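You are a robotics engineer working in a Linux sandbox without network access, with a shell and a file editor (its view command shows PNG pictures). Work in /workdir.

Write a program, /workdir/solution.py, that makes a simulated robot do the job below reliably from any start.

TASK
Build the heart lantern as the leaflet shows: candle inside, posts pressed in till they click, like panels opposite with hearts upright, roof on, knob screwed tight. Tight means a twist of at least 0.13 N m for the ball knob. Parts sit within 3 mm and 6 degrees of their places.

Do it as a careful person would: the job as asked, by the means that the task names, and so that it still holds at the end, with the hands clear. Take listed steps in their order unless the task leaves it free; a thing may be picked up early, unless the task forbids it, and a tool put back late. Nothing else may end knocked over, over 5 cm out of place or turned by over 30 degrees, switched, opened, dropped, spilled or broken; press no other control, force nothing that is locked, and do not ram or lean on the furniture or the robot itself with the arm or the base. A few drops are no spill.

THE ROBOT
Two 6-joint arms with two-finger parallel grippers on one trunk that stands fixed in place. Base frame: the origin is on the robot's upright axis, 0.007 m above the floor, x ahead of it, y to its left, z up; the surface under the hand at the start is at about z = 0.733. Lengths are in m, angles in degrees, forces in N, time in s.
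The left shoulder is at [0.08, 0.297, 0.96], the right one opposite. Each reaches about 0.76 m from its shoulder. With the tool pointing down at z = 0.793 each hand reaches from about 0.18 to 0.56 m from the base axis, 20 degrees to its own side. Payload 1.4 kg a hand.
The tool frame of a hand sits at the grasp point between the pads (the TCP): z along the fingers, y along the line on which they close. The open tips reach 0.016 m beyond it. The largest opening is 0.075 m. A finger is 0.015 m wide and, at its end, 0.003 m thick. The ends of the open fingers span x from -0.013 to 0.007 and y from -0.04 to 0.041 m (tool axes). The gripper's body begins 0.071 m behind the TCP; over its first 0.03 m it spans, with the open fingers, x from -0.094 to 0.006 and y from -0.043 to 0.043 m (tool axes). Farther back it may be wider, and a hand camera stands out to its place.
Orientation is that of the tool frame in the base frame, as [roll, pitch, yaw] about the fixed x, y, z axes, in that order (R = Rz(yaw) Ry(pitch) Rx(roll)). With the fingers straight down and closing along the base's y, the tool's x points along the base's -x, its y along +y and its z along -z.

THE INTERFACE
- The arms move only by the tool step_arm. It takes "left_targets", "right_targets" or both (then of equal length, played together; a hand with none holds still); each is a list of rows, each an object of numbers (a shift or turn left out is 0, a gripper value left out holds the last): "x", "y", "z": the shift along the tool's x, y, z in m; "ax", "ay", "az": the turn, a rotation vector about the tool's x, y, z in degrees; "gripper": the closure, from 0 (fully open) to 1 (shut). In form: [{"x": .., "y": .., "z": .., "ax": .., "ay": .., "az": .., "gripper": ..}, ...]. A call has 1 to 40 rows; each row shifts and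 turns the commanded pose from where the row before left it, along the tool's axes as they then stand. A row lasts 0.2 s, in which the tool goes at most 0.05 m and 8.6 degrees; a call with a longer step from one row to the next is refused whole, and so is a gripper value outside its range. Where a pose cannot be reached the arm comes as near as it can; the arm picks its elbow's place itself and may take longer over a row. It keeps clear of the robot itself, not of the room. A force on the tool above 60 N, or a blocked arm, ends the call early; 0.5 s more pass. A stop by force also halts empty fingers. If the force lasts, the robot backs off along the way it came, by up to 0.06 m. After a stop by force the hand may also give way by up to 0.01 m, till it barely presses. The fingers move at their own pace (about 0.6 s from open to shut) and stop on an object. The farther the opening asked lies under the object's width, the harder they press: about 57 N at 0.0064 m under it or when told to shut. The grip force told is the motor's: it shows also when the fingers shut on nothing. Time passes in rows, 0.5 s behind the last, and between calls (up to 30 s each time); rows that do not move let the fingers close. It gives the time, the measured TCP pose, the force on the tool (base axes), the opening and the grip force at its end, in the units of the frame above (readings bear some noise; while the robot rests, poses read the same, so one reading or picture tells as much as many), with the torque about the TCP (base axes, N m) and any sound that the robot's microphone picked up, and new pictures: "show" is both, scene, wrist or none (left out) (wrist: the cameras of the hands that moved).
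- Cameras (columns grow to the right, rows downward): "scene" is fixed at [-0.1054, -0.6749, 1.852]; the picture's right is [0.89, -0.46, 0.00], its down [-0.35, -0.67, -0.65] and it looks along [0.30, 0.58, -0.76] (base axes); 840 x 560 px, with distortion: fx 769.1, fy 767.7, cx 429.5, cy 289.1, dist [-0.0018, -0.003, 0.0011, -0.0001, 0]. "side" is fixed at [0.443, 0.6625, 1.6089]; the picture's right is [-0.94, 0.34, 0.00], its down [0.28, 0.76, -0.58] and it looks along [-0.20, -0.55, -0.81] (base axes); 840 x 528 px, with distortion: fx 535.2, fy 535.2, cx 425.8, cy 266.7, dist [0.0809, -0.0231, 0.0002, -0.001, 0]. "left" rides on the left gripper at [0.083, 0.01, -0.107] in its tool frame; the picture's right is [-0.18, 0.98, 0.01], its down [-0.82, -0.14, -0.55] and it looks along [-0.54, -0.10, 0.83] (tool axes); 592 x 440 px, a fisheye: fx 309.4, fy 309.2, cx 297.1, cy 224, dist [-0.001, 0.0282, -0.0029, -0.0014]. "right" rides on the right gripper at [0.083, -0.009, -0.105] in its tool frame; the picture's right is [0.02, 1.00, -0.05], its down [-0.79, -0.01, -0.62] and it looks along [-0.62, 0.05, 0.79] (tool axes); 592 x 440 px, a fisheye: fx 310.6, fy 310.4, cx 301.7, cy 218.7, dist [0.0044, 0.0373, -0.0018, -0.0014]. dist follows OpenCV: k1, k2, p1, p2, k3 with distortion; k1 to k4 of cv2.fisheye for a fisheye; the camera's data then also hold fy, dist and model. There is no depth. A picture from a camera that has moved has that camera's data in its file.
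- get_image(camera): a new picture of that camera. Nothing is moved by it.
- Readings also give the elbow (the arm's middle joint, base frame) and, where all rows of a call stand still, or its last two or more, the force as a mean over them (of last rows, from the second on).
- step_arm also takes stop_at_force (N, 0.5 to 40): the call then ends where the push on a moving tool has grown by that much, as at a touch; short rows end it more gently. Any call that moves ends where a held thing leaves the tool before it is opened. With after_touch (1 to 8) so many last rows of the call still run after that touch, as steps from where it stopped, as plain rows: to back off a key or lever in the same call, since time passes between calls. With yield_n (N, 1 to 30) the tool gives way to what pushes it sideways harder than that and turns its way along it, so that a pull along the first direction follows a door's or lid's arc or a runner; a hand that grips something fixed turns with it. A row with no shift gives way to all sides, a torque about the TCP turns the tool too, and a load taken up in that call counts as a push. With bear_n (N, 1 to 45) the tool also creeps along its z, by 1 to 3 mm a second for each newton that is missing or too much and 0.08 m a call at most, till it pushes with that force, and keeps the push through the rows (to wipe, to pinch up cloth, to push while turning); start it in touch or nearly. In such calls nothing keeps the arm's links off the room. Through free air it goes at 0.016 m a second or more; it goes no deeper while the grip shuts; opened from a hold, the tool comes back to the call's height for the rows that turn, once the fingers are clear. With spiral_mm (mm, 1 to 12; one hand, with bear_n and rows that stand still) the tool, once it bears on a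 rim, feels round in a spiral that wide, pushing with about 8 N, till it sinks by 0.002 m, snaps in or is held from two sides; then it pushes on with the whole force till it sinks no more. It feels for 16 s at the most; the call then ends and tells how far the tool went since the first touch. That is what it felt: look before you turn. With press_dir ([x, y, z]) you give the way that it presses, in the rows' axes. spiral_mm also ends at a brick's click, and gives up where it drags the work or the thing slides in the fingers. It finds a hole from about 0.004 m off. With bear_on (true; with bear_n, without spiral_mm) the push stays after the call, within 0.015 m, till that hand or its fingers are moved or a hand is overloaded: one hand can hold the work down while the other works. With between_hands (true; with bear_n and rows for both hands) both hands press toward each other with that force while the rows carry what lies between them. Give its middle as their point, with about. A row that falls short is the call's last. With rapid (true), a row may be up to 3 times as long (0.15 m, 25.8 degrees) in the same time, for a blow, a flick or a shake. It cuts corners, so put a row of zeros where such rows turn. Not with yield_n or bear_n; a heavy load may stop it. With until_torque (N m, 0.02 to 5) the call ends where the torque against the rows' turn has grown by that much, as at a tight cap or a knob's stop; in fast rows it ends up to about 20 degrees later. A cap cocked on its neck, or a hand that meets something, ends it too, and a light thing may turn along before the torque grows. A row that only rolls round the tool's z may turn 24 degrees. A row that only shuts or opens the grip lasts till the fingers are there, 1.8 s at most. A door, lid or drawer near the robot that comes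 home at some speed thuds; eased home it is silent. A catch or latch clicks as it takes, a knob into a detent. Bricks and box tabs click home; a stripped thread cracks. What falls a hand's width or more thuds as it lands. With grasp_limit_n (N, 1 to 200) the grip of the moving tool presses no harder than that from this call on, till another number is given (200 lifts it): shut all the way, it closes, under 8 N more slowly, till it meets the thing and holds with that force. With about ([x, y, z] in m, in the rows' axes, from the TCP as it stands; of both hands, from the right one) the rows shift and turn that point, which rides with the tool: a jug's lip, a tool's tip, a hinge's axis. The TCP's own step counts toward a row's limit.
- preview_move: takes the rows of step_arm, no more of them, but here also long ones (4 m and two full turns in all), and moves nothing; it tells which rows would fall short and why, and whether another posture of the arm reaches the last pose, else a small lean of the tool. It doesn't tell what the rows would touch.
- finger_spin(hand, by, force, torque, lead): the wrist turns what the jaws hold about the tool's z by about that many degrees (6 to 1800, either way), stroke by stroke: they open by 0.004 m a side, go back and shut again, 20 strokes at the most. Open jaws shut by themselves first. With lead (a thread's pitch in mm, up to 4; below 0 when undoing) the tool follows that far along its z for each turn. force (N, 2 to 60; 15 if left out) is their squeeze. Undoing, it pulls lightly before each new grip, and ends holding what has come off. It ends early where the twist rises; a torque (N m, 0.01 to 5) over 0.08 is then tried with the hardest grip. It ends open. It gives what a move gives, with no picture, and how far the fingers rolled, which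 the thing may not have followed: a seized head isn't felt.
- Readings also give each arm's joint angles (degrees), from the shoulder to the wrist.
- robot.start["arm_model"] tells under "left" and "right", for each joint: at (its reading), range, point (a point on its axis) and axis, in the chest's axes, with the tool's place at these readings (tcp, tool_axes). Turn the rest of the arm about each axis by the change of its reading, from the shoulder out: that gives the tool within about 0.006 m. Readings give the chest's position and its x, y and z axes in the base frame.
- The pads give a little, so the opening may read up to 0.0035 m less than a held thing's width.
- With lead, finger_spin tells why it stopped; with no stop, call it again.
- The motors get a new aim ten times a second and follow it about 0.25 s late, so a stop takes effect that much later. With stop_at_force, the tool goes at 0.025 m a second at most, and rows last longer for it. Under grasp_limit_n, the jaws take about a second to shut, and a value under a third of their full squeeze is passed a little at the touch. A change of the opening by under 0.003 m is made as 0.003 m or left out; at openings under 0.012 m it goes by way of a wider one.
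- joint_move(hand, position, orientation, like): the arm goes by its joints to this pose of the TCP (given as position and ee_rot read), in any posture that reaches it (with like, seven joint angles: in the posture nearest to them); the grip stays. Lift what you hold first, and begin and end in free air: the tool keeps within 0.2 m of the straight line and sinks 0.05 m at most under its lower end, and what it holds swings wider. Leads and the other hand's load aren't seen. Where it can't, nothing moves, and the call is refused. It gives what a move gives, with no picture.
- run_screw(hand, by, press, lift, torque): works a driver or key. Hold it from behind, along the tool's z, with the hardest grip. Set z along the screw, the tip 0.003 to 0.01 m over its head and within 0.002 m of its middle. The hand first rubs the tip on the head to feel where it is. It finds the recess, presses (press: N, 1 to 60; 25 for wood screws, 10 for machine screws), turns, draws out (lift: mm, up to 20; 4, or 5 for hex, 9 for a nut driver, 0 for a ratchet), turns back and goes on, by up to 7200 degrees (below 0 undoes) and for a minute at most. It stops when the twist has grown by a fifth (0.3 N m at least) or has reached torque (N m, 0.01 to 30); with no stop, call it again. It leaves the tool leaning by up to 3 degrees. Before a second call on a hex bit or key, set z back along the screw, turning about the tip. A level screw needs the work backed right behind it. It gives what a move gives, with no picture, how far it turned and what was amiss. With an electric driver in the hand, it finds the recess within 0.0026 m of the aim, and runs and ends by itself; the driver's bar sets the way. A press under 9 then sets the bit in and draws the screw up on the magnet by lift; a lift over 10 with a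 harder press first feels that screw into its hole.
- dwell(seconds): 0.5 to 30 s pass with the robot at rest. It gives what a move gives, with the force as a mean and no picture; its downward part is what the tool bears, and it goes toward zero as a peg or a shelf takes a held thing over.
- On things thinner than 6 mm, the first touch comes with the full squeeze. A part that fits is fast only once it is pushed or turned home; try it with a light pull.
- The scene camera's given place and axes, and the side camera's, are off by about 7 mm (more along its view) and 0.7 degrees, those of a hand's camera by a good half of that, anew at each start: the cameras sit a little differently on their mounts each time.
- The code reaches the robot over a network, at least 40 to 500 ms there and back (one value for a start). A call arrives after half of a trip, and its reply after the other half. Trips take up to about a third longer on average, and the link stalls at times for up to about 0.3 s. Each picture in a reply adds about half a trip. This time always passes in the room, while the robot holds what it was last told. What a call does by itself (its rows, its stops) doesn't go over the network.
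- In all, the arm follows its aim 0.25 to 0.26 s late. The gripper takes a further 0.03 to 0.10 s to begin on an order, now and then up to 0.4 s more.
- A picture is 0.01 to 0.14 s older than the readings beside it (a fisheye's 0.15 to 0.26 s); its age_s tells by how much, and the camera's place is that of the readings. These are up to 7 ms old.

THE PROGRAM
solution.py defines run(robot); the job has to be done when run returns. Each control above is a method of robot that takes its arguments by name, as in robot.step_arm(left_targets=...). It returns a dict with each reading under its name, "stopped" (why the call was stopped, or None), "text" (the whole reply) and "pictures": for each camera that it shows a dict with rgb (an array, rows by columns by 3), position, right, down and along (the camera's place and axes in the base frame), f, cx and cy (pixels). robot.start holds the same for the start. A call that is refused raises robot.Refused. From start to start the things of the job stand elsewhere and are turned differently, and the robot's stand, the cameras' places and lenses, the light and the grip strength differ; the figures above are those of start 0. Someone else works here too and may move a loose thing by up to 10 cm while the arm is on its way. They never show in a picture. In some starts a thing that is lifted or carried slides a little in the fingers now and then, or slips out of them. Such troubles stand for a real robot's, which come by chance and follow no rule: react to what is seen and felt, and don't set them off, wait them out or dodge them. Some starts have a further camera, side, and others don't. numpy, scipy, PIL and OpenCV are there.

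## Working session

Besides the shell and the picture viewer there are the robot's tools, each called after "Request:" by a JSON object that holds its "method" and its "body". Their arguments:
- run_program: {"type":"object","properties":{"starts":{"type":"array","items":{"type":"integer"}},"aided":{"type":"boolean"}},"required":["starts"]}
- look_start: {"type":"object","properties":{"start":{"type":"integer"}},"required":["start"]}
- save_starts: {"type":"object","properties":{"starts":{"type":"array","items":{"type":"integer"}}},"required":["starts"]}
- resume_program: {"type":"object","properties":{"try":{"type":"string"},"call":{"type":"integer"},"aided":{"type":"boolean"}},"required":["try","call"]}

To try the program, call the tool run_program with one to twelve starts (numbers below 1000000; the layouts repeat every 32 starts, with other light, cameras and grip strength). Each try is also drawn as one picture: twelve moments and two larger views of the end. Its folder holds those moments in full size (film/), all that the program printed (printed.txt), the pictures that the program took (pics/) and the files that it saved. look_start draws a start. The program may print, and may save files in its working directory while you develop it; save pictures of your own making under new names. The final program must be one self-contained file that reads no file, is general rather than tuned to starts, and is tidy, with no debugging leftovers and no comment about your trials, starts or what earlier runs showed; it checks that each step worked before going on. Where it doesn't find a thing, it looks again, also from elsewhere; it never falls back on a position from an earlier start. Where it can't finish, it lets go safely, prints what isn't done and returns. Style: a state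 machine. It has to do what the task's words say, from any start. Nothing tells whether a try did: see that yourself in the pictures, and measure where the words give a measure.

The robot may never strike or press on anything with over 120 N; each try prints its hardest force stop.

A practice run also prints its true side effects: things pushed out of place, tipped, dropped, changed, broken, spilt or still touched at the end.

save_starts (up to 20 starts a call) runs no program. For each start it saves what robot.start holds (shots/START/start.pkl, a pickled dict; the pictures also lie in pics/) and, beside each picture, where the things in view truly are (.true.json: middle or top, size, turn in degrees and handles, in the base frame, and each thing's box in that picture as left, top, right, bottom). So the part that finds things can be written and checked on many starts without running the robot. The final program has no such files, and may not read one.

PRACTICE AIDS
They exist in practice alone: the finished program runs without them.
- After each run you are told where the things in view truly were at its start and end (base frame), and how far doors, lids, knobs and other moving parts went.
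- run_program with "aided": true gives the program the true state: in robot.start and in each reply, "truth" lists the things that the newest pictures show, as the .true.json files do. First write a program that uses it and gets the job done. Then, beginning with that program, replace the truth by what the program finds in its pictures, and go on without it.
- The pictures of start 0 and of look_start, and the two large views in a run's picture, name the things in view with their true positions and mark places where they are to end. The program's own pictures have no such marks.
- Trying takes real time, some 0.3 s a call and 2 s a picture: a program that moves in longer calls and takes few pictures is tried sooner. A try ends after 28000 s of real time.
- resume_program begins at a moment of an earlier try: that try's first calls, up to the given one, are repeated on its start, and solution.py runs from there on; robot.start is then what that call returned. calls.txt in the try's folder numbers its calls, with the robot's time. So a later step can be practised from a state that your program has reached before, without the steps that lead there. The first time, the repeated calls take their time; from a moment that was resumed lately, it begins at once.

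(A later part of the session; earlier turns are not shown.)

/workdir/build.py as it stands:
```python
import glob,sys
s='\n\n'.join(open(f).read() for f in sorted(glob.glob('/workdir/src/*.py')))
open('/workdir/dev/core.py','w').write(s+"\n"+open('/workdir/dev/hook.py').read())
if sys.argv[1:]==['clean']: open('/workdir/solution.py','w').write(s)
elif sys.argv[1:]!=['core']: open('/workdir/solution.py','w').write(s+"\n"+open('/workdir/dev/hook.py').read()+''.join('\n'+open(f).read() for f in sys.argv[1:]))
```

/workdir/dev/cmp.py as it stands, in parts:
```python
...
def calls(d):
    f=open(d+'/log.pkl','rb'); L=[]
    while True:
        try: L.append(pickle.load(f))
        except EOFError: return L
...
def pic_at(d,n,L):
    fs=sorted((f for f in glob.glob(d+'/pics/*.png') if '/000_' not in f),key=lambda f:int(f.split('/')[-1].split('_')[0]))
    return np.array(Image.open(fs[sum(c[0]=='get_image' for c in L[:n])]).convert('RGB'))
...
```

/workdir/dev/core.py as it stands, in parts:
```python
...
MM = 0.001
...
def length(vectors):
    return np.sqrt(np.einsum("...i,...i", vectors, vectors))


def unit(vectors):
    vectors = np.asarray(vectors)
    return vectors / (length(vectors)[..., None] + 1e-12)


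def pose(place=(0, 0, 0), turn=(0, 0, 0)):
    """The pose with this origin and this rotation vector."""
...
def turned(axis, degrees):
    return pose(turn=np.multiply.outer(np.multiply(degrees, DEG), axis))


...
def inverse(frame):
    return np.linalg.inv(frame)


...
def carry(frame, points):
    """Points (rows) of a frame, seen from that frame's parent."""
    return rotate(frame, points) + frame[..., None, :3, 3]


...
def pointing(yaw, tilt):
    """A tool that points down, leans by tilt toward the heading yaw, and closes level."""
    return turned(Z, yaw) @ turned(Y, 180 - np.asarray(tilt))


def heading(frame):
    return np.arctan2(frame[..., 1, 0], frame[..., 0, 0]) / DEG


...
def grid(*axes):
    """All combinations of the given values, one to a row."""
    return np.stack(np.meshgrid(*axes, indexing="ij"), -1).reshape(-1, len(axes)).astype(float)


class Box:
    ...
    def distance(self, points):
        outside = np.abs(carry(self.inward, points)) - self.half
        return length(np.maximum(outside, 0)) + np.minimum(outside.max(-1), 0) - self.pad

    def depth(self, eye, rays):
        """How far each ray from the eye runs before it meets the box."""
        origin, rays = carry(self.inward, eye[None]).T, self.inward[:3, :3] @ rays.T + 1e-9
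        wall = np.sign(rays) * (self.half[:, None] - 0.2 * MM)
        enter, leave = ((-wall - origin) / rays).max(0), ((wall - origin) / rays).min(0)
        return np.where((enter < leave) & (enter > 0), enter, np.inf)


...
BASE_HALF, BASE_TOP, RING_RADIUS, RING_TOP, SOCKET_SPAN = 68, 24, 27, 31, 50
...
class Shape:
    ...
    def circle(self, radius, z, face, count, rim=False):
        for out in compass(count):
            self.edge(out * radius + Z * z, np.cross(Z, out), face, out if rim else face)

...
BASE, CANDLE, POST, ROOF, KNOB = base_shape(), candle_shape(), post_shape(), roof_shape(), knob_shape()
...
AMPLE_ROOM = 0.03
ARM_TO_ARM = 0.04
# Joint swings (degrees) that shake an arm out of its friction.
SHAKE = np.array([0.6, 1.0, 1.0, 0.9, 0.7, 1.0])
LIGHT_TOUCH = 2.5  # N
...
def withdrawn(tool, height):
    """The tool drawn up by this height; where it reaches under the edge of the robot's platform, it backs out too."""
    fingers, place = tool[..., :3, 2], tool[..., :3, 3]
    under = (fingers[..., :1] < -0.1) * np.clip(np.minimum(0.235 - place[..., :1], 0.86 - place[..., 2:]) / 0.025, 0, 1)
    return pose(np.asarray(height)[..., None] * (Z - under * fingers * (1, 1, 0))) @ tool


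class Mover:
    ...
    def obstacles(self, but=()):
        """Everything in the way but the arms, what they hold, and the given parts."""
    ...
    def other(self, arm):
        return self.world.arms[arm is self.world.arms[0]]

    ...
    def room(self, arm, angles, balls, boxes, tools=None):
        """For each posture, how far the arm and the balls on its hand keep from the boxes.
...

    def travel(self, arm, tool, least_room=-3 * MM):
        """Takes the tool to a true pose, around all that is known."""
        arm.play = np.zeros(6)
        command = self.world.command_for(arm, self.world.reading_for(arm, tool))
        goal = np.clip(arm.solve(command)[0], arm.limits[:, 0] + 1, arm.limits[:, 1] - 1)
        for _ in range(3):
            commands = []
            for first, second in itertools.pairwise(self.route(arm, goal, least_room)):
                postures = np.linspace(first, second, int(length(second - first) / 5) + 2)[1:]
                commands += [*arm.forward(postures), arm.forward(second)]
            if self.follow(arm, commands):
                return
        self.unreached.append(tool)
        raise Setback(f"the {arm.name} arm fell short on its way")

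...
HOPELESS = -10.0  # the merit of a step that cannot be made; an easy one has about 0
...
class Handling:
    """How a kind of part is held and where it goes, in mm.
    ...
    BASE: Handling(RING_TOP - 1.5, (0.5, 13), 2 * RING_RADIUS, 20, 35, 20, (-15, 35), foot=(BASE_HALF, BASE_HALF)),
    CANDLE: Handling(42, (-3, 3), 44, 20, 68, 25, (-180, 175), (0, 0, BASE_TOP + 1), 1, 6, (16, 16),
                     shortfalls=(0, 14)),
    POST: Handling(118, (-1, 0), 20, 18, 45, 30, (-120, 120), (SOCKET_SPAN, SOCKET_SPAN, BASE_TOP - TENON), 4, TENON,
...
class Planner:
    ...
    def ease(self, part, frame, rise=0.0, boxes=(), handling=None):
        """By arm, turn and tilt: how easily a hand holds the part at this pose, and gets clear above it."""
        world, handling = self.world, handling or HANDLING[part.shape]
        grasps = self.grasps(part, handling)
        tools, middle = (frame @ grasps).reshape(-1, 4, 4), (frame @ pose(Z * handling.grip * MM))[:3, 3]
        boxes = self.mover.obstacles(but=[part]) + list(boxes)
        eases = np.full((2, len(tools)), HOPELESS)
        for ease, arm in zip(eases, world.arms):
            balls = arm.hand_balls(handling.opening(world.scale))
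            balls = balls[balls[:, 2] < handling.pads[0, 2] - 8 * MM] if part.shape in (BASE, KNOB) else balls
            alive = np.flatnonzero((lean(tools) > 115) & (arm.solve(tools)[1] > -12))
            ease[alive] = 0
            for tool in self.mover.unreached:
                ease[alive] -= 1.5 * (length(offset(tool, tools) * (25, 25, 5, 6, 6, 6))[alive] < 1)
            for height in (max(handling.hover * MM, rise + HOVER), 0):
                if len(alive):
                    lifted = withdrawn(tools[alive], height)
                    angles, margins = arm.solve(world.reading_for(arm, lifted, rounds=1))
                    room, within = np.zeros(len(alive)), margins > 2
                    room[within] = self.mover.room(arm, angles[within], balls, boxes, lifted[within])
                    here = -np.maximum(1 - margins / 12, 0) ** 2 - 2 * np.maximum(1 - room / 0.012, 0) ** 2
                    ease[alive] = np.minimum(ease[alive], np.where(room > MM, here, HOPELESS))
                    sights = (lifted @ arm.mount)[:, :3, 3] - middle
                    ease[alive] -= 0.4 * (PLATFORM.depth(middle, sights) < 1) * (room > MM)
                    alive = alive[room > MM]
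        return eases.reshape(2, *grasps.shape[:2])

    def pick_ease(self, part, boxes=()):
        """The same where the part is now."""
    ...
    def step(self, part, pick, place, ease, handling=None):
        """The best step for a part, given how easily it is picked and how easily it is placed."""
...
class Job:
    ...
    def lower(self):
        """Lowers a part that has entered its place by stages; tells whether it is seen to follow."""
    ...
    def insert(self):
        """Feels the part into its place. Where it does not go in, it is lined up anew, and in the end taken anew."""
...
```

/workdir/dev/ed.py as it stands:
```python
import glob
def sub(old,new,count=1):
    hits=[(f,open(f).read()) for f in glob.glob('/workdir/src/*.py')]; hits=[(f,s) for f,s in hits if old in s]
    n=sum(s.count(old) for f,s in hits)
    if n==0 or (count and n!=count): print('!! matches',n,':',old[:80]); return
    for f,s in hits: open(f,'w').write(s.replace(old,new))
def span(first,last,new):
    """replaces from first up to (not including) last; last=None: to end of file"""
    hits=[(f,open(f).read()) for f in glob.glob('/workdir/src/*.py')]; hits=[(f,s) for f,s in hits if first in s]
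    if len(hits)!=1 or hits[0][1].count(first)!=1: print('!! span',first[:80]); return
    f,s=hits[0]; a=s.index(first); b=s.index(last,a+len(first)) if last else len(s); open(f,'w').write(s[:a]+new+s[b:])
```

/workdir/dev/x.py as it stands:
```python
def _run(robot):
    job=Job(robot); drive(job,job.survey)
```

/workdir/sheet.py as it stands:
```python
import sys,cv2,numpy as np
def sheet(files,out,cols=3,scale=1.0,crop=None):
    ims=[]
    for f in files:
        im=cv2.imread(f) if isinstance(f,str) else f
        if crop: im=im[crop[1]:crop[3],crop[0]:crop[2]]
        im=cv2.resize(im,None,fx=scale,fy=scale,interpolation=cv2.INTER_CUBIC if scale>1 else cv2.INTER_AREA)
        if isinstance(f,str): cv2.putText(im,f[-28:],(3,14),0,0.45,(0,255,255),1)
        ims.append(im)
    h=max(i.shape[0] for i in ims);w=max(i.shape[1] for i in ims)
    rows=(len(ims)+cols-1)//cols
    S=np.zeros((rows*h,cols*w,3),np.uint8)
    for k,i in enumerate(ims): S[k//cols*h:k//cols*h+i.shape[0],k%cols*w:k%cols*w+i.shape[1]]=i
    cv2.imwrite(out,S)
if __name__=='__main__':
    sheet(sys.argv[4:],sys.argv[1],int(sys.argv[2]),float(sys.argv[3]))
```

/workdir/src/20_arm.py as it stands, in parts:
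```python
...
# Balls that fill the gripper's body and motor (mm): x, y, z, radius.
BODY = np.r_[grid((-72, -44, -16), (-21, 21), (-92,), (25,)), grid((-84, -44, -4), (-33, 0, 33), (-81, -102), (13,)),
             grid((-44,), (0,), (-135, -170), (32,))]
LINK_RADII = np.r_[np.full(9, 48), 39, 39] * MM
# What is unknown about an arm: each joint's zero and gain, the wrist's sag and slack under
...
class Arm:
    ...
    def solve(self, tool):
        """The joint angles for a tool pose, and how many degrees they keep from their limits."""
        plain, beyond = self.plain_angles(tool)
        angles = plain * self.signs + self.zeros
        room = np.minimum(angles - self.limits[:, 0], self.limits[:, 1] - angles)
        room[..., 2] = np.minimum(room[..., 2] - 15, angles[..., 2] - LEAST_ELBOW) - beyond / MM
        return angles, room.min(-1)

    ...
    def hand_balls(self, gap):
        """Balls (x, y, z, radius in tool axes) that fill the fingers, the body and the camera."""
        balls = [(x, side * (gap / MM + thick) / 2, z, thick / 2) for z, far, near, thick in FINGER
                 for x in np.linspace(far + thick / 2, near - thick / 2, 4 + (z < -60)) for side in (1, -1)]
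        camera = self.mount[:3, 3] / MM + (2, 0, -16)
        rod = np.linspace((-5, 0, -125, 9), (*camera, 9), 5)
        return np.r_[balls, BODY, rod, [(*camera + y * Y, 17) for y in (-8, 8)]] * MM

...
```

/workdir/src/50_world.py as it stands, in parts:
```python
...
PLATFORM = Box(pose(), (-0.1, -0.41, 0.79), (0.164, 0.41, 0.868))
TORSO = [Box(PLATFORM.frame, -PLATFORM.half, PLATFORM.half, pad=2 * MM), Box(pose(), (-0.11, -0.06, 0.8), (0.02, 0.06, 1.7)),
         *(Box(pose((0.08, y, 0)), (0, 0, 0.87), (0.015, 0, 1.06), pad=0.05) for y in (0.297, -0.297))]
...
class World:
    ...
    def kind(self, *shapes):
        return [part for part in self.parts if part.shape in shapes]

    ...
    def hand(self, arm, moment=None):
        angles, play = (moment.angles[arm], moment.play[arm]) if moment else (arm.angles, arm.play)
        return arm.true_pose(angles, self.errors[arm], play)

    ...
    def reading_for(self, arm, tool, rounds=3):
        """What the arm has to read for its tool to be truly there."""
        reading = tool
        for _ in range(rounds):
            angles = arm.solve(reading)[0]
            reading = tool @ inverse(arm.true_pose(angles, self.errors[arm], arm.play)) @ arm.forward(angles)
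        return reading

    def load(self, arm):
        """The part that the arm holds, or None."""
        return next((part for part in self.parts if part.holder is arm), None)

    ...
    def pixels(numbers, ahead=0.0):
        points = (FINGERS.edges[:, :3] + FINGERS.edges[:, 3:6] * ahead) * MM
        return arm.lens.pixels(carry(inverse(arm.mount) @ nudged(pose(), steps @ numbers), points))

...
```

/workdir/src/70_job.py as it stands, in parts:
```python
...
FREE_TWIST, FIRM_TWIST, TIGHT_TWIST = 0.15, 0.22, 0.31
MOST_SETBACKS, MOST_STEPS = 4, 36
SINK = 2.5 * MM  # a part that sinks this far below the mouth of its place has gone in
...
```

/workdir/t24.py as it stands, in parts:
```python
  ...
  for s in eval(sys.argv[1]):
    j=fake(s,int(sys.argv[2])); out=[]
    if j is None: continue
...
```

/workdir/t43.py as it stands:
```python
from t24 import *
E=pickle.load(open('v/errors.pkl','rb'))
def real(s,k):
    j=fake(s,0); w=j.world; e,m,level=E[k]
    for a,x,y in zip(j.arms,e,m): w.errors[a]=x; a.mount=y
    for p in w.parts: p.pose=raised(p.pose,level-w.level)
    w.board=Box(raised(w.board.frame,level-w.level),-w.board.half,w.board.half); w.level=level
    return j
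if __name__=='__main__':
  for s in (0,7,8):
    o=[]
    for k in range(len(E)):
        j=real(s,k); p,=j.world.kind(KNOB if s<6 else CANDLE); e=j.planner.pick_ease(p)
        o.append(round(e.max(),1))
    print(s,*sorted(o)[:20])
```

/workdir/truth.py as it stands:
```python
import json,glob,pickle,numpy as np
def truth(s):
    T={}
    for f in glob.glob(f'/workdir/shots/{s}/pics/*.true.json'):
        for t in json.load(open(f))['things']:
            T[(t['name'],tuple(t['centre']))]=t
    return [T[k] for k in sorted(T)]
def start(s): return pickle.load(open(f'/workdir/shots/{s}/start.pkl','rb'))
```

```bash
cd /workdir && export OMP_NUM_THREADS=1 OPENBLAS_NUM_THREADS=1 && cat > t45.py <<'E'
import sys; sys.path.insert(0,'dev')
from cmp import *
C=[]
for f in sorted(glob.glob('runs/03[35]_*/st/*_insert.pkl')):
    j=load(f); s=j.step; a=s.arm; o=j.mover.other(a); T=j.world.hand(a); cam=j.world.hand(o)@o.mount
    p=carry(T,np.array([[-.08,0,-.09]])); v=p[0]-cam[:3,3]; loc=carry(inverse(cam),p); px=o.lens.pixels(loc)[0]
    if 60<px[0]<530 and 50<px[1]<215: C.append(((unit(v)@T[:3,0]),length(v),f))
ims=[]; C.sort(); C=C[::-1]
for m,l,f in [C[0],C[1],C[3],C[6],C[10],C[-1]]:
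    j=load(f); d=f.split('/st')[0]; n=int(f.split('/')[-1][:3]); L=calls(d); a=j.step.arm; o=j.mover.other(a)
    rgb=pic_at(d,n-1+j.arms.index(o),L); T=j.world.hand(a); cam=j.world.hand(o)@o.mount
    c=(inverse(T)@cam)[:3,3]; mid=np.array([-.044,0,-.09]); w=unit(mid-c); u=unit(np.cross(Z,w)); v=np.cross(w,u); D=length(mid-c)
    xs,zs=np.meshgrid(np.arange(-80,80,.4),np.arange(-70,70,.4))
    P=mid+(np.outer(xs.ravel(),u)+np.outer(zs.ravel(),v))*MM
    px=o.lens.pixels(carry(inverse(cam)@T,P)).reshape(*xs.shape,2).astype(np.float32)
    im=cv2.remap(np.uint8(255*(rgb/255)**.55),px[...,0],px[...,1],cv2.INTER_CUBIC)[...,::-1].copy()
    for b in BODY:
        r=b[:3]*MM-c; k=D/(r@w); cv2.circle(im,(int((r@u*k/MM+80)/.4),int((r@v*k/MM+70)/.4)),int(b[3]*k/.4),(0,255,255),1)
    ims.append(im); print(f,w)
cv2.imwrite('v/b.jpg',np.vstack([np.hstack(ims[:3]),np.hstack(ims[3:])]))
E
python3 t45.py
```

```text
Traceback (most recent call last):
  File "/workdir/t45.py", line 9, in <module>
    for m,l,f in [C[0],C[1],C[3],C[6],C[10],C[-1]]:
                                      ~^^^^
IndexError: list index out of range
```

```bash
cd /workdir && export OMP_NUM_THREADS=1 OPENBLAS_NUM_THREADS=1 && sed -i 's/runs\/03\[35\]_/runs\/03[0135]_/; s/60<px\[0\]<530 and 50<px\[1\]<215/40<px[0]<550 and 35<px[1]<260/; s/\[C\[0\],C\[1\],C\[3\],C\[6\],C\[10\],C\[-1\]\]/C[:5]+C[-1:]/' t45.py && python3 t45.py
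```

```text
runs/035_start1020/st/077_insert.pkl [ 1.   -0.04 -0.08]
runs/035_start1020/st/476_insert.pkl [ 0.9   0.4  -0.15]
runs/030_start1003/st/111_insert.pkl [ 0.87  0.47 -0.16]
runs/033_start1015/st/811_insert.pkl [ 0.87  0.25 -0.43]
runs/033_start1016/st/570_insert.pkl [ 0.83 -0.45 -0.32]
runs/030_start1002/st/113_insert.pkl [-0.93  0.33  0.16]
```

View /workdir/v/b.jpg

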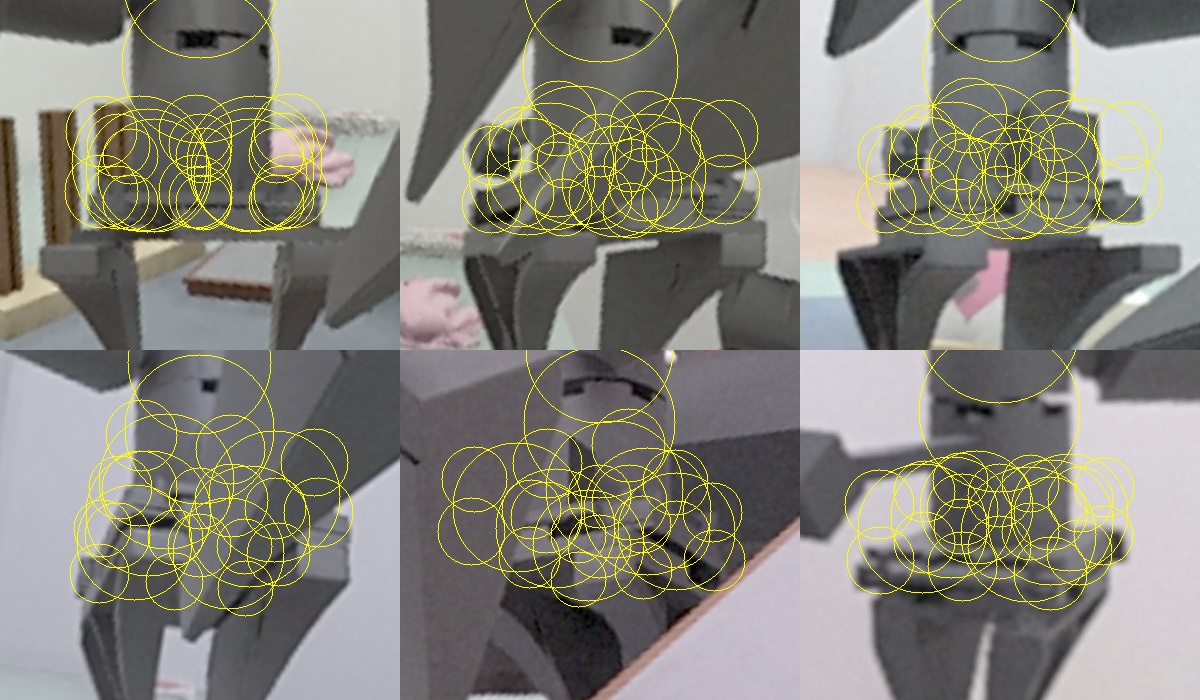

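```bash
cd /workdir && export OMP_NUM_THREADS=1 OPENBLAS_NUM_THREADS=1 && cat > /tmp/e.py <<'E'
from ed import *
span("BODY = np.r_[","LINK_RADII =",'''BODY = np.r_[grid((-84, -57, -31, -4), (-33, -11, 11, 33), (-76,), (13,)), grid((-44,), (0,), (-102, -136, -170), (32,)),
             grid((-80,), (-7, 7), (-93,), (15,))]
''')
sub("CANDLE: Handling(42, (-3, 3), 44, 20, 68, 25, (-180, 175), (0, 0, BASE_TOP + 1), 1, 6, (16, 16),\n                     shortfalls=(0, 14))","CANDLE: Handling(42, (-3, 3), 44, 16, 68, 25, (-180, 175), (0, 0, BASE_TOP + 1), 1, 6, (16, 16),\n                     shortfalls=(0, 10, 18))")
E
PYTHONPATH=dev python3 /tmp/e.py && python3 build.py core >/dev/null; python3 t43.py
```

```text
0 -1.5 -0.2 -0.1 -0.1 -0.1 -0.1 -0.1 -0.1 -0.1 -0.0 -0.0 -0.0 -0.0 -0.0 -0.0 -0.0 -0.0 -0.0 -0.0 -0.0
7 -1.2 -0.4 -0.3 -0.3 -0.2 -0.2 -0.2 -0.1 -0.1 -0.1 -0.1 -0.1 -0.1 -0.1 -0.0 -0.0 -0.0 -0.0 -0.0 -0.0
8 -10.0 -10.0 -10.0 -10.0 -10.0 -2.0 -1.3 -1.3 -1.3 -1.3 -1.3 -1.3 -1.3 -1.3 -1.3 -1.3 -1.3 -1.2 -1.2 -1.2
```

```bash
cd /workdir && export OMP_NUM_THREADS=1 OPENBLAS_NUM_THREADS=1 && grep -n "^def detect" -A32 src/40_vision.py && cat > t44.py <<'E'
from t43 import *
for k in range(len(E)):
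    j=real(8,k); w=j.world; p,=w.kind(CANDLE); a=j.arms[0]
    if j.planner.pick_ease(p).max()>-1.9: continue
    h0=heading(p.pose); p.pose=p.pose@turned(Z,-h0); print(k,h0,j.planner.pick_ease(p).max())
    for g in ((0,-20),(0,-25),(15,-20),(345,-25)):
        T=p.pose@pose(Z*.042*w.scale)@turned(Z,g[0]-heading(p.pose))@pointing(0,g[1])@pose((.003,0,-21*MM)); out=[]
        for h in (0,.068):
            U=withdrawn(T,h); Rd=w.reading_for(a,U); q,m=a.solve(Rd); b=a.hand_balls((44*w.scale+16)*MM)
            for nm,F,B in (('plat',Rd,TORSO),('true',U,[PLATFORM]),('obj',U,j.mover.obstacles(but=[p])[1:])):
                D=np.min([x.distance(carry(F,b[:,:3]))-b[:,3] for x in B],0)
                if D.min()<.003: out.append(f'{nm}@{h} {D.min()*1000:.0f} {(b[D.argmin(),:3]*1000).astype(int)}')
        print('  ',g,round(m),*out)
E
python3 t44.py
```

```text
173:def detect(shape, scale, spots, pictures, tilt=0.0):
174-    """The likeliest pose of a shape that stands on one of the spots, and its likeness."""
175-    shares = 1
176-    for count, (feature, point) in enumerate(shape.core, 1):
177-        shares = shares * (0.3 + evidence_at(feature, spots + point * scale * MM, pictures))
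178-        keep = np.argsort(-shares)[:200 if count == len(shape.core) else 6000]
179-        spots, shares = spots[keep], shares[keep]
180-    seeds = (pose(spots)[:, None] @ turned(Z, np.arange(0, shape.period or 1, 10))).reshape(-1, 4, 4)
181-    return search(shape, scale, seeds, spread((3, 3, 2), (tilt, tilt, 4)), pictures)
182-
183-
184-def hole_votes(scale, frame, picture):
185-    """For each of WAYS from the knob's middle: how clearly the picture shows its dark hole there, or else that it is not."""
186-    local = inverse(picture.camera) @ frame @ pose(Z * KNOB_MIDDLE * scale * MM) @ WAYS
187-    marks = (np.r_[compass(4) * 1.8, compass(8) * 6] - Z * KNOB_MIDDLE) * scale * MM
188-    tint, _, seen = picture.sample(picture.tint, np.float32(carry(local, marks)))
189-    red = tint[..., 0] + tint[..., 2]
190-    contrast = red[:, 4:].min(1) - red[:, :4].mean(1)
191-    facing = local[:, :3, 2] @ unit(local[0, :3, 3])
192-    return seen.min(1) * np.clip(4 * facing - 1.2, 0, 1) * (np.clip(contrast, 0, 0.8) - 0.1)
10 100.0 -10.0
   (0, -20) 21 plat@0 -2 [  84   18 -126] obj@0 -0 [-80   7 -93]
   (0, -25) 18 plat@0 -0 [  4 -33  14] obj@0 -7 [-80   7 -93]
   (15, -20) 22 plat@0 -10 [ 4 33 14] obj@0 3 [-84 -33 -76]
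   (345, -25) 17 plat@0 -9 [  4 -33  14] obj@0 -5 [-84  33 -76]
11 100.0 -10.0
   (0, -20) 23 plat@0 -1 [  79   22 -120] obj@0 -0 [-80   7 -93]
   (0, -25) 19 obj@0 -7 [-80   7 -93]
   (15, -20) 24 plat@0 -1 [  79   22 -120] obj@0 3 [-84 -33 -76]
   (345, -25) 19 plat@0 1 [  4 -33  14] obj@0 -5 [-84  33 -76]
13 100.0 -10.0
   (0, -20) 24 plat@0 -1 [  80   19 -127] obj@0 -0 [-80   7 -93]
   (0, -25) 21 obj@0 -7 [-80   7 -93]
   (15, -20) 26 plat@0 -1 [  80   19 -127] obj@0 3 [-84 -33 -76]
   (345, -25) 20 plat@0 -0 [  4 -33  14] obj@0 -5 [-84  33 -76]
18 100.0 -1.6841697230829382
   (0, -20) 20 obj@0 -0 [-80   7 -93]
   (0, -25) 16 obj@0 -7 [-80   7 -93]
   (15, -20) 21 obj@0 3 [-84 -33 -76]
   (345, -25) 15 obj@0 -5 [-84  33 -76]
28 100.0 -10.0
   (0, -20) 19 obj@0 -0 [-80   7 -93]
   (0, -25) 15 obj@0 -7 [-80   7 -93]
   (15, -20) 20 obj@0 3 [-84 -33 -76]
   (345, -25) 14 obj@0 -5 [-84  33 -76]
30 100.0 -1.2039873031819557
   (0, -20) 20 obj@0 -0 [-80   7 -93]
   (0, -25) 16 obj@0 -7 [-80   7 -93]
   (15, -20) 21 obj@0 3 [-84 -33 -76]
   (345, -25) 15 obj@0 -5 [-84  33 -76]
```

```bash
cd /workdir && export OMP_NUM_THREADS=1 OPENBLAS_NUM_THREADS=1 && cat > /tmp/e.py <<'E'
from ed import *
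span("                    room, within = np.zeros(len(alive)), margins > 2","        return eases.reshape(2,",'''                    room, within = np.full(len(alive), -1.0), margins > 2
                    room[within] = self.mover.room(arm, angles[within], balls, boxes, lifted[within])
                    here = (-np.maximum(1 - margins / 12, 0) ** 2 - 2 * np.maximum(1 - room / 0.012, 0) ** 2
                            - 2 * (room < MM))
                    hidden = PLATFORM.depth(middle, (lifted @ arm.mount)[:, :3, 3] - middle) < 1
                    ease[alive] = np.where(room > -SLACK, np.minimum(ease[alive], here) - 0.4 * hidden, HOPELESS)
                    alive = alive[room > -SLACK]
''')
sub("least_room=-3 * MM","least_room=-2 * SLACK")
sub("ARM_TO_ARM = 0.04\n","ARM_TO_ARM = 0.04\nSLACK = 3 * MM  # by about this much the balls that stand for an arm are bigger than the arm\n")
E
PYTHONPATH=dev python3 /tmp/e.py && python3 build.py core >/dev/null; python3 t43.py; sed -i 's/^    j=fake(s,int(sys.argv\[2\])); out=\[\]/    from t43 import real; j=real(s,(s*7+int(sys.argv[2]))%32); out=[]/' t24.py; (python3 t24.py "range(0,16)" 1 > /tmp/o1 &  python3 t24.py "range(16,32)" 1 > /tmp/o2; wait); cat /tmp/o1 /tmp/o2 | sed -e 's/ [lr][0-9]*\( \|$\)/ /g' -e 's/ [lr][0-9]*\( \|$\)/ /g' | awk 'NF>1'
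```

```text
0 -1.5 -0.2 -0.1 -0.1 -0.1 -0.1 -0.1 -0.1 -0.1 -0.0 -0.0 -0.0 -0.0 -0.0 -0.0 -0.0 -0.0 -0.0 -0.0 -0.0
7 -1.2 -0.4 -0.3 -0.3 -0.2 -0.2 -0.2 -0.1 -0.1 -0.1 -0.1 -0.1 -0.1 -0.1 -0.0 -0.0 -0.0 -0.0 -0.0 -0.0
8 -5.0 -4.1 -4.1 -4.0 -3.9 -2.0 -1.3 -1.3 -1.3 -1.3 -1.3 -1.3 -1.3 -1.3 -1.3 -1.3 -1.3 -1.2 -1.2 -1.2
0 MOVEknob[0.18 0.25]>[ 0.36 -0.02] MOVEbase[0.4  0.19]>[0.4  0.17] l5
1 l5
2 r5 paL55(-1.6)
3 r5 paR40(-0.9)
4 MOVEbase[0.42 0.05]>[0.4  0.05] l5
5 l5 RELAY-knL-15
6 l5
7 MOVEbase[0.34 0.13]>[0.36 0.13] caL-25(-1.3) l5
8 MOVEbase[0.42 0.09]>[0.38 0.07] caL-20(-2.3) l5
9 MOVEbase[0.57 0.07]>[0.33 0.28] l5
10 l5
11 MOVEbase[ 0.28 -0.05]>[ 0.31 -0.02] r5
12 MOVEbase[0.43 0.11]>[0.37 0.05] l5
13 l5(-1.6) paL50(-0.9)
14 r5 paL35(-1.2) paR55(-1.2)
15 l5
16 MOVEbase[0.45 0.03]>[0.42 0.06] l5
17 MOVEbase[ 0.51 -0.05]>[0.45 0.  ] r5
18 r10(-1.6) 
19 l5
20 l5
21 MOVEbase[0.48 0.11]>[0.35 0.05] l5
22 MOVEbase[0.28 0.1 ]>[0.35 0.03] l5
23 MOVEbase[ 0.48 -0.08]>[ 0.33 -0.04] r5
24 l5 knR50(-0.9)
25 r5
26 l5
27 l5
28 MOVEbase[ 0.46 -0.14]>[ 0.29 -0.13] r5
29 r5 paL55(-1.0)
30 MOVEbase[ 0.48 -0.04]>[0.4  0.01] r15
31 r5 paR60(-2.4) paR55(-1.1)
```

```bash
cd /workdir
grep -v "STATE\|slip\|PECK\|down\|twist\|knob on\|^[0-9]*       " runs/031_start4/dbg.txt | awk '$1<140 || $1>345' | grep -v "look.*\] \[-\?0[^ ]* -\?0[^ ]* -\?0[^ ]* [^]]*\] al" | cut -c1-230 | head -60; grep -l "DROPPED\|left the tool" runs/0[23]*/dbg.txt
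```

```text
50 SURVEY 0.974 []
50 PROSPECTS -10.9
50    best -0.4
63    gap 0.0511 52.6 49.9
68 STOP stopped in row 18 (left hand): the held thing left the tool; the commanded pose is now the measured one
69 SETBACK the left arm was stopped: stopped in row 18 (left hand): the held thing left the tool; the commanded pose is now the measured one
69 DROPPED base 0.0
126 CONFIRM ca95 po72 po73 po73 po76 pi86 gr91 pi91 gr82 ro75 kn85 po77 pa84
126 BASE [np.float64(0.85)] False
126 SURVEY 0.975 []
126 PLAN candle left seat 0 tilt 5 -0.03
139    gap 0.0425 42.9 49.9
354    gap 0.0032 3.9 50.0
363   look base [0.86 0] [0.1 0.1 0.1 0 0 0.1] grey panel [0.69 0.93 0.77 4.] [2.2 0 6.9 0 -1.9 0] al [0.74 0.12] [0.73 0.18] 
376    SITS [-0.06 0.31 -0.03 -0.28 -0.11 -0.1]
378 PLAN grey panel left seat 3 tilt 15 -0.0
391    gap 0.0032 3.9 49.7
400   look base [0.92 0] [-0.1 0 -0.1 0 0 0.1] grey panel [0.83 0.97 0.7 4.] [-0.3 -1. 4.6 0.6 -1.2 0.6] al [0.73 0.12] [0.72 0.19] 
413    SITS [0.93 1.08 0.07 -0.01 -0.32 -0.08]
415 SETBACK no arm can bring the pink panel to its place
471 CONFIRM ba87 ca*85 po*85 po*83 po*88 po*85 pi87 gr*87 pi81 gr*88 ro76 kn84 po98 pa83
471    SITS [0.58 0.97 0.13 -0.05 -0.08 0.08]
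471 SURVEY 0.975 []
471 SETBACK no arm can bring the pink panel to its place
527 CONFIRM ba86 ca*86 po*85 po*84 po*87 po*81 pi85 gr*89 pi87 gr*84 ro76 kn80 po97 pa85
527    SITS [0.57 1.02 0.15 0.03 -0.04 0.1]
527 SURVEY 0.975 []
527 SETBACK no arm can bring the pink panel to its place
583 CONFIRM ba87 ca*87 po*84 po*83 po*87 po*84 pi82 gr*88 pi86 gr*85 ro77 kn76 po98 pa83
583    SITS [0.58 1.03 0.13 0.02 -0.05 0.09]
583 SURVEY 0.975 []
583 SETBACK no arm can bring the pink panel to its place
639 CONFIRM ba85 ca*81 po*84 po*82 po*86 po*80 pi79 gr*85 pi85 gr*83 ro77 kn84 po97 pa84
639    SITS [0.58 1.04 0.14 0.06 -0.04 0.09]
639 SURVEY 0.975 []
641 FINISH 4
runs/031_start4/dbg.txt
```

```bash
cd /workdir && sed -i 's/MOST_SETBACKS, MOST_STEPS = 4, 36/MOST_SETBACKS, MOST_STEPS = 6, 40/' src/70_job.py && python3 build.py dev/x.py
```

```text
(no output)
```

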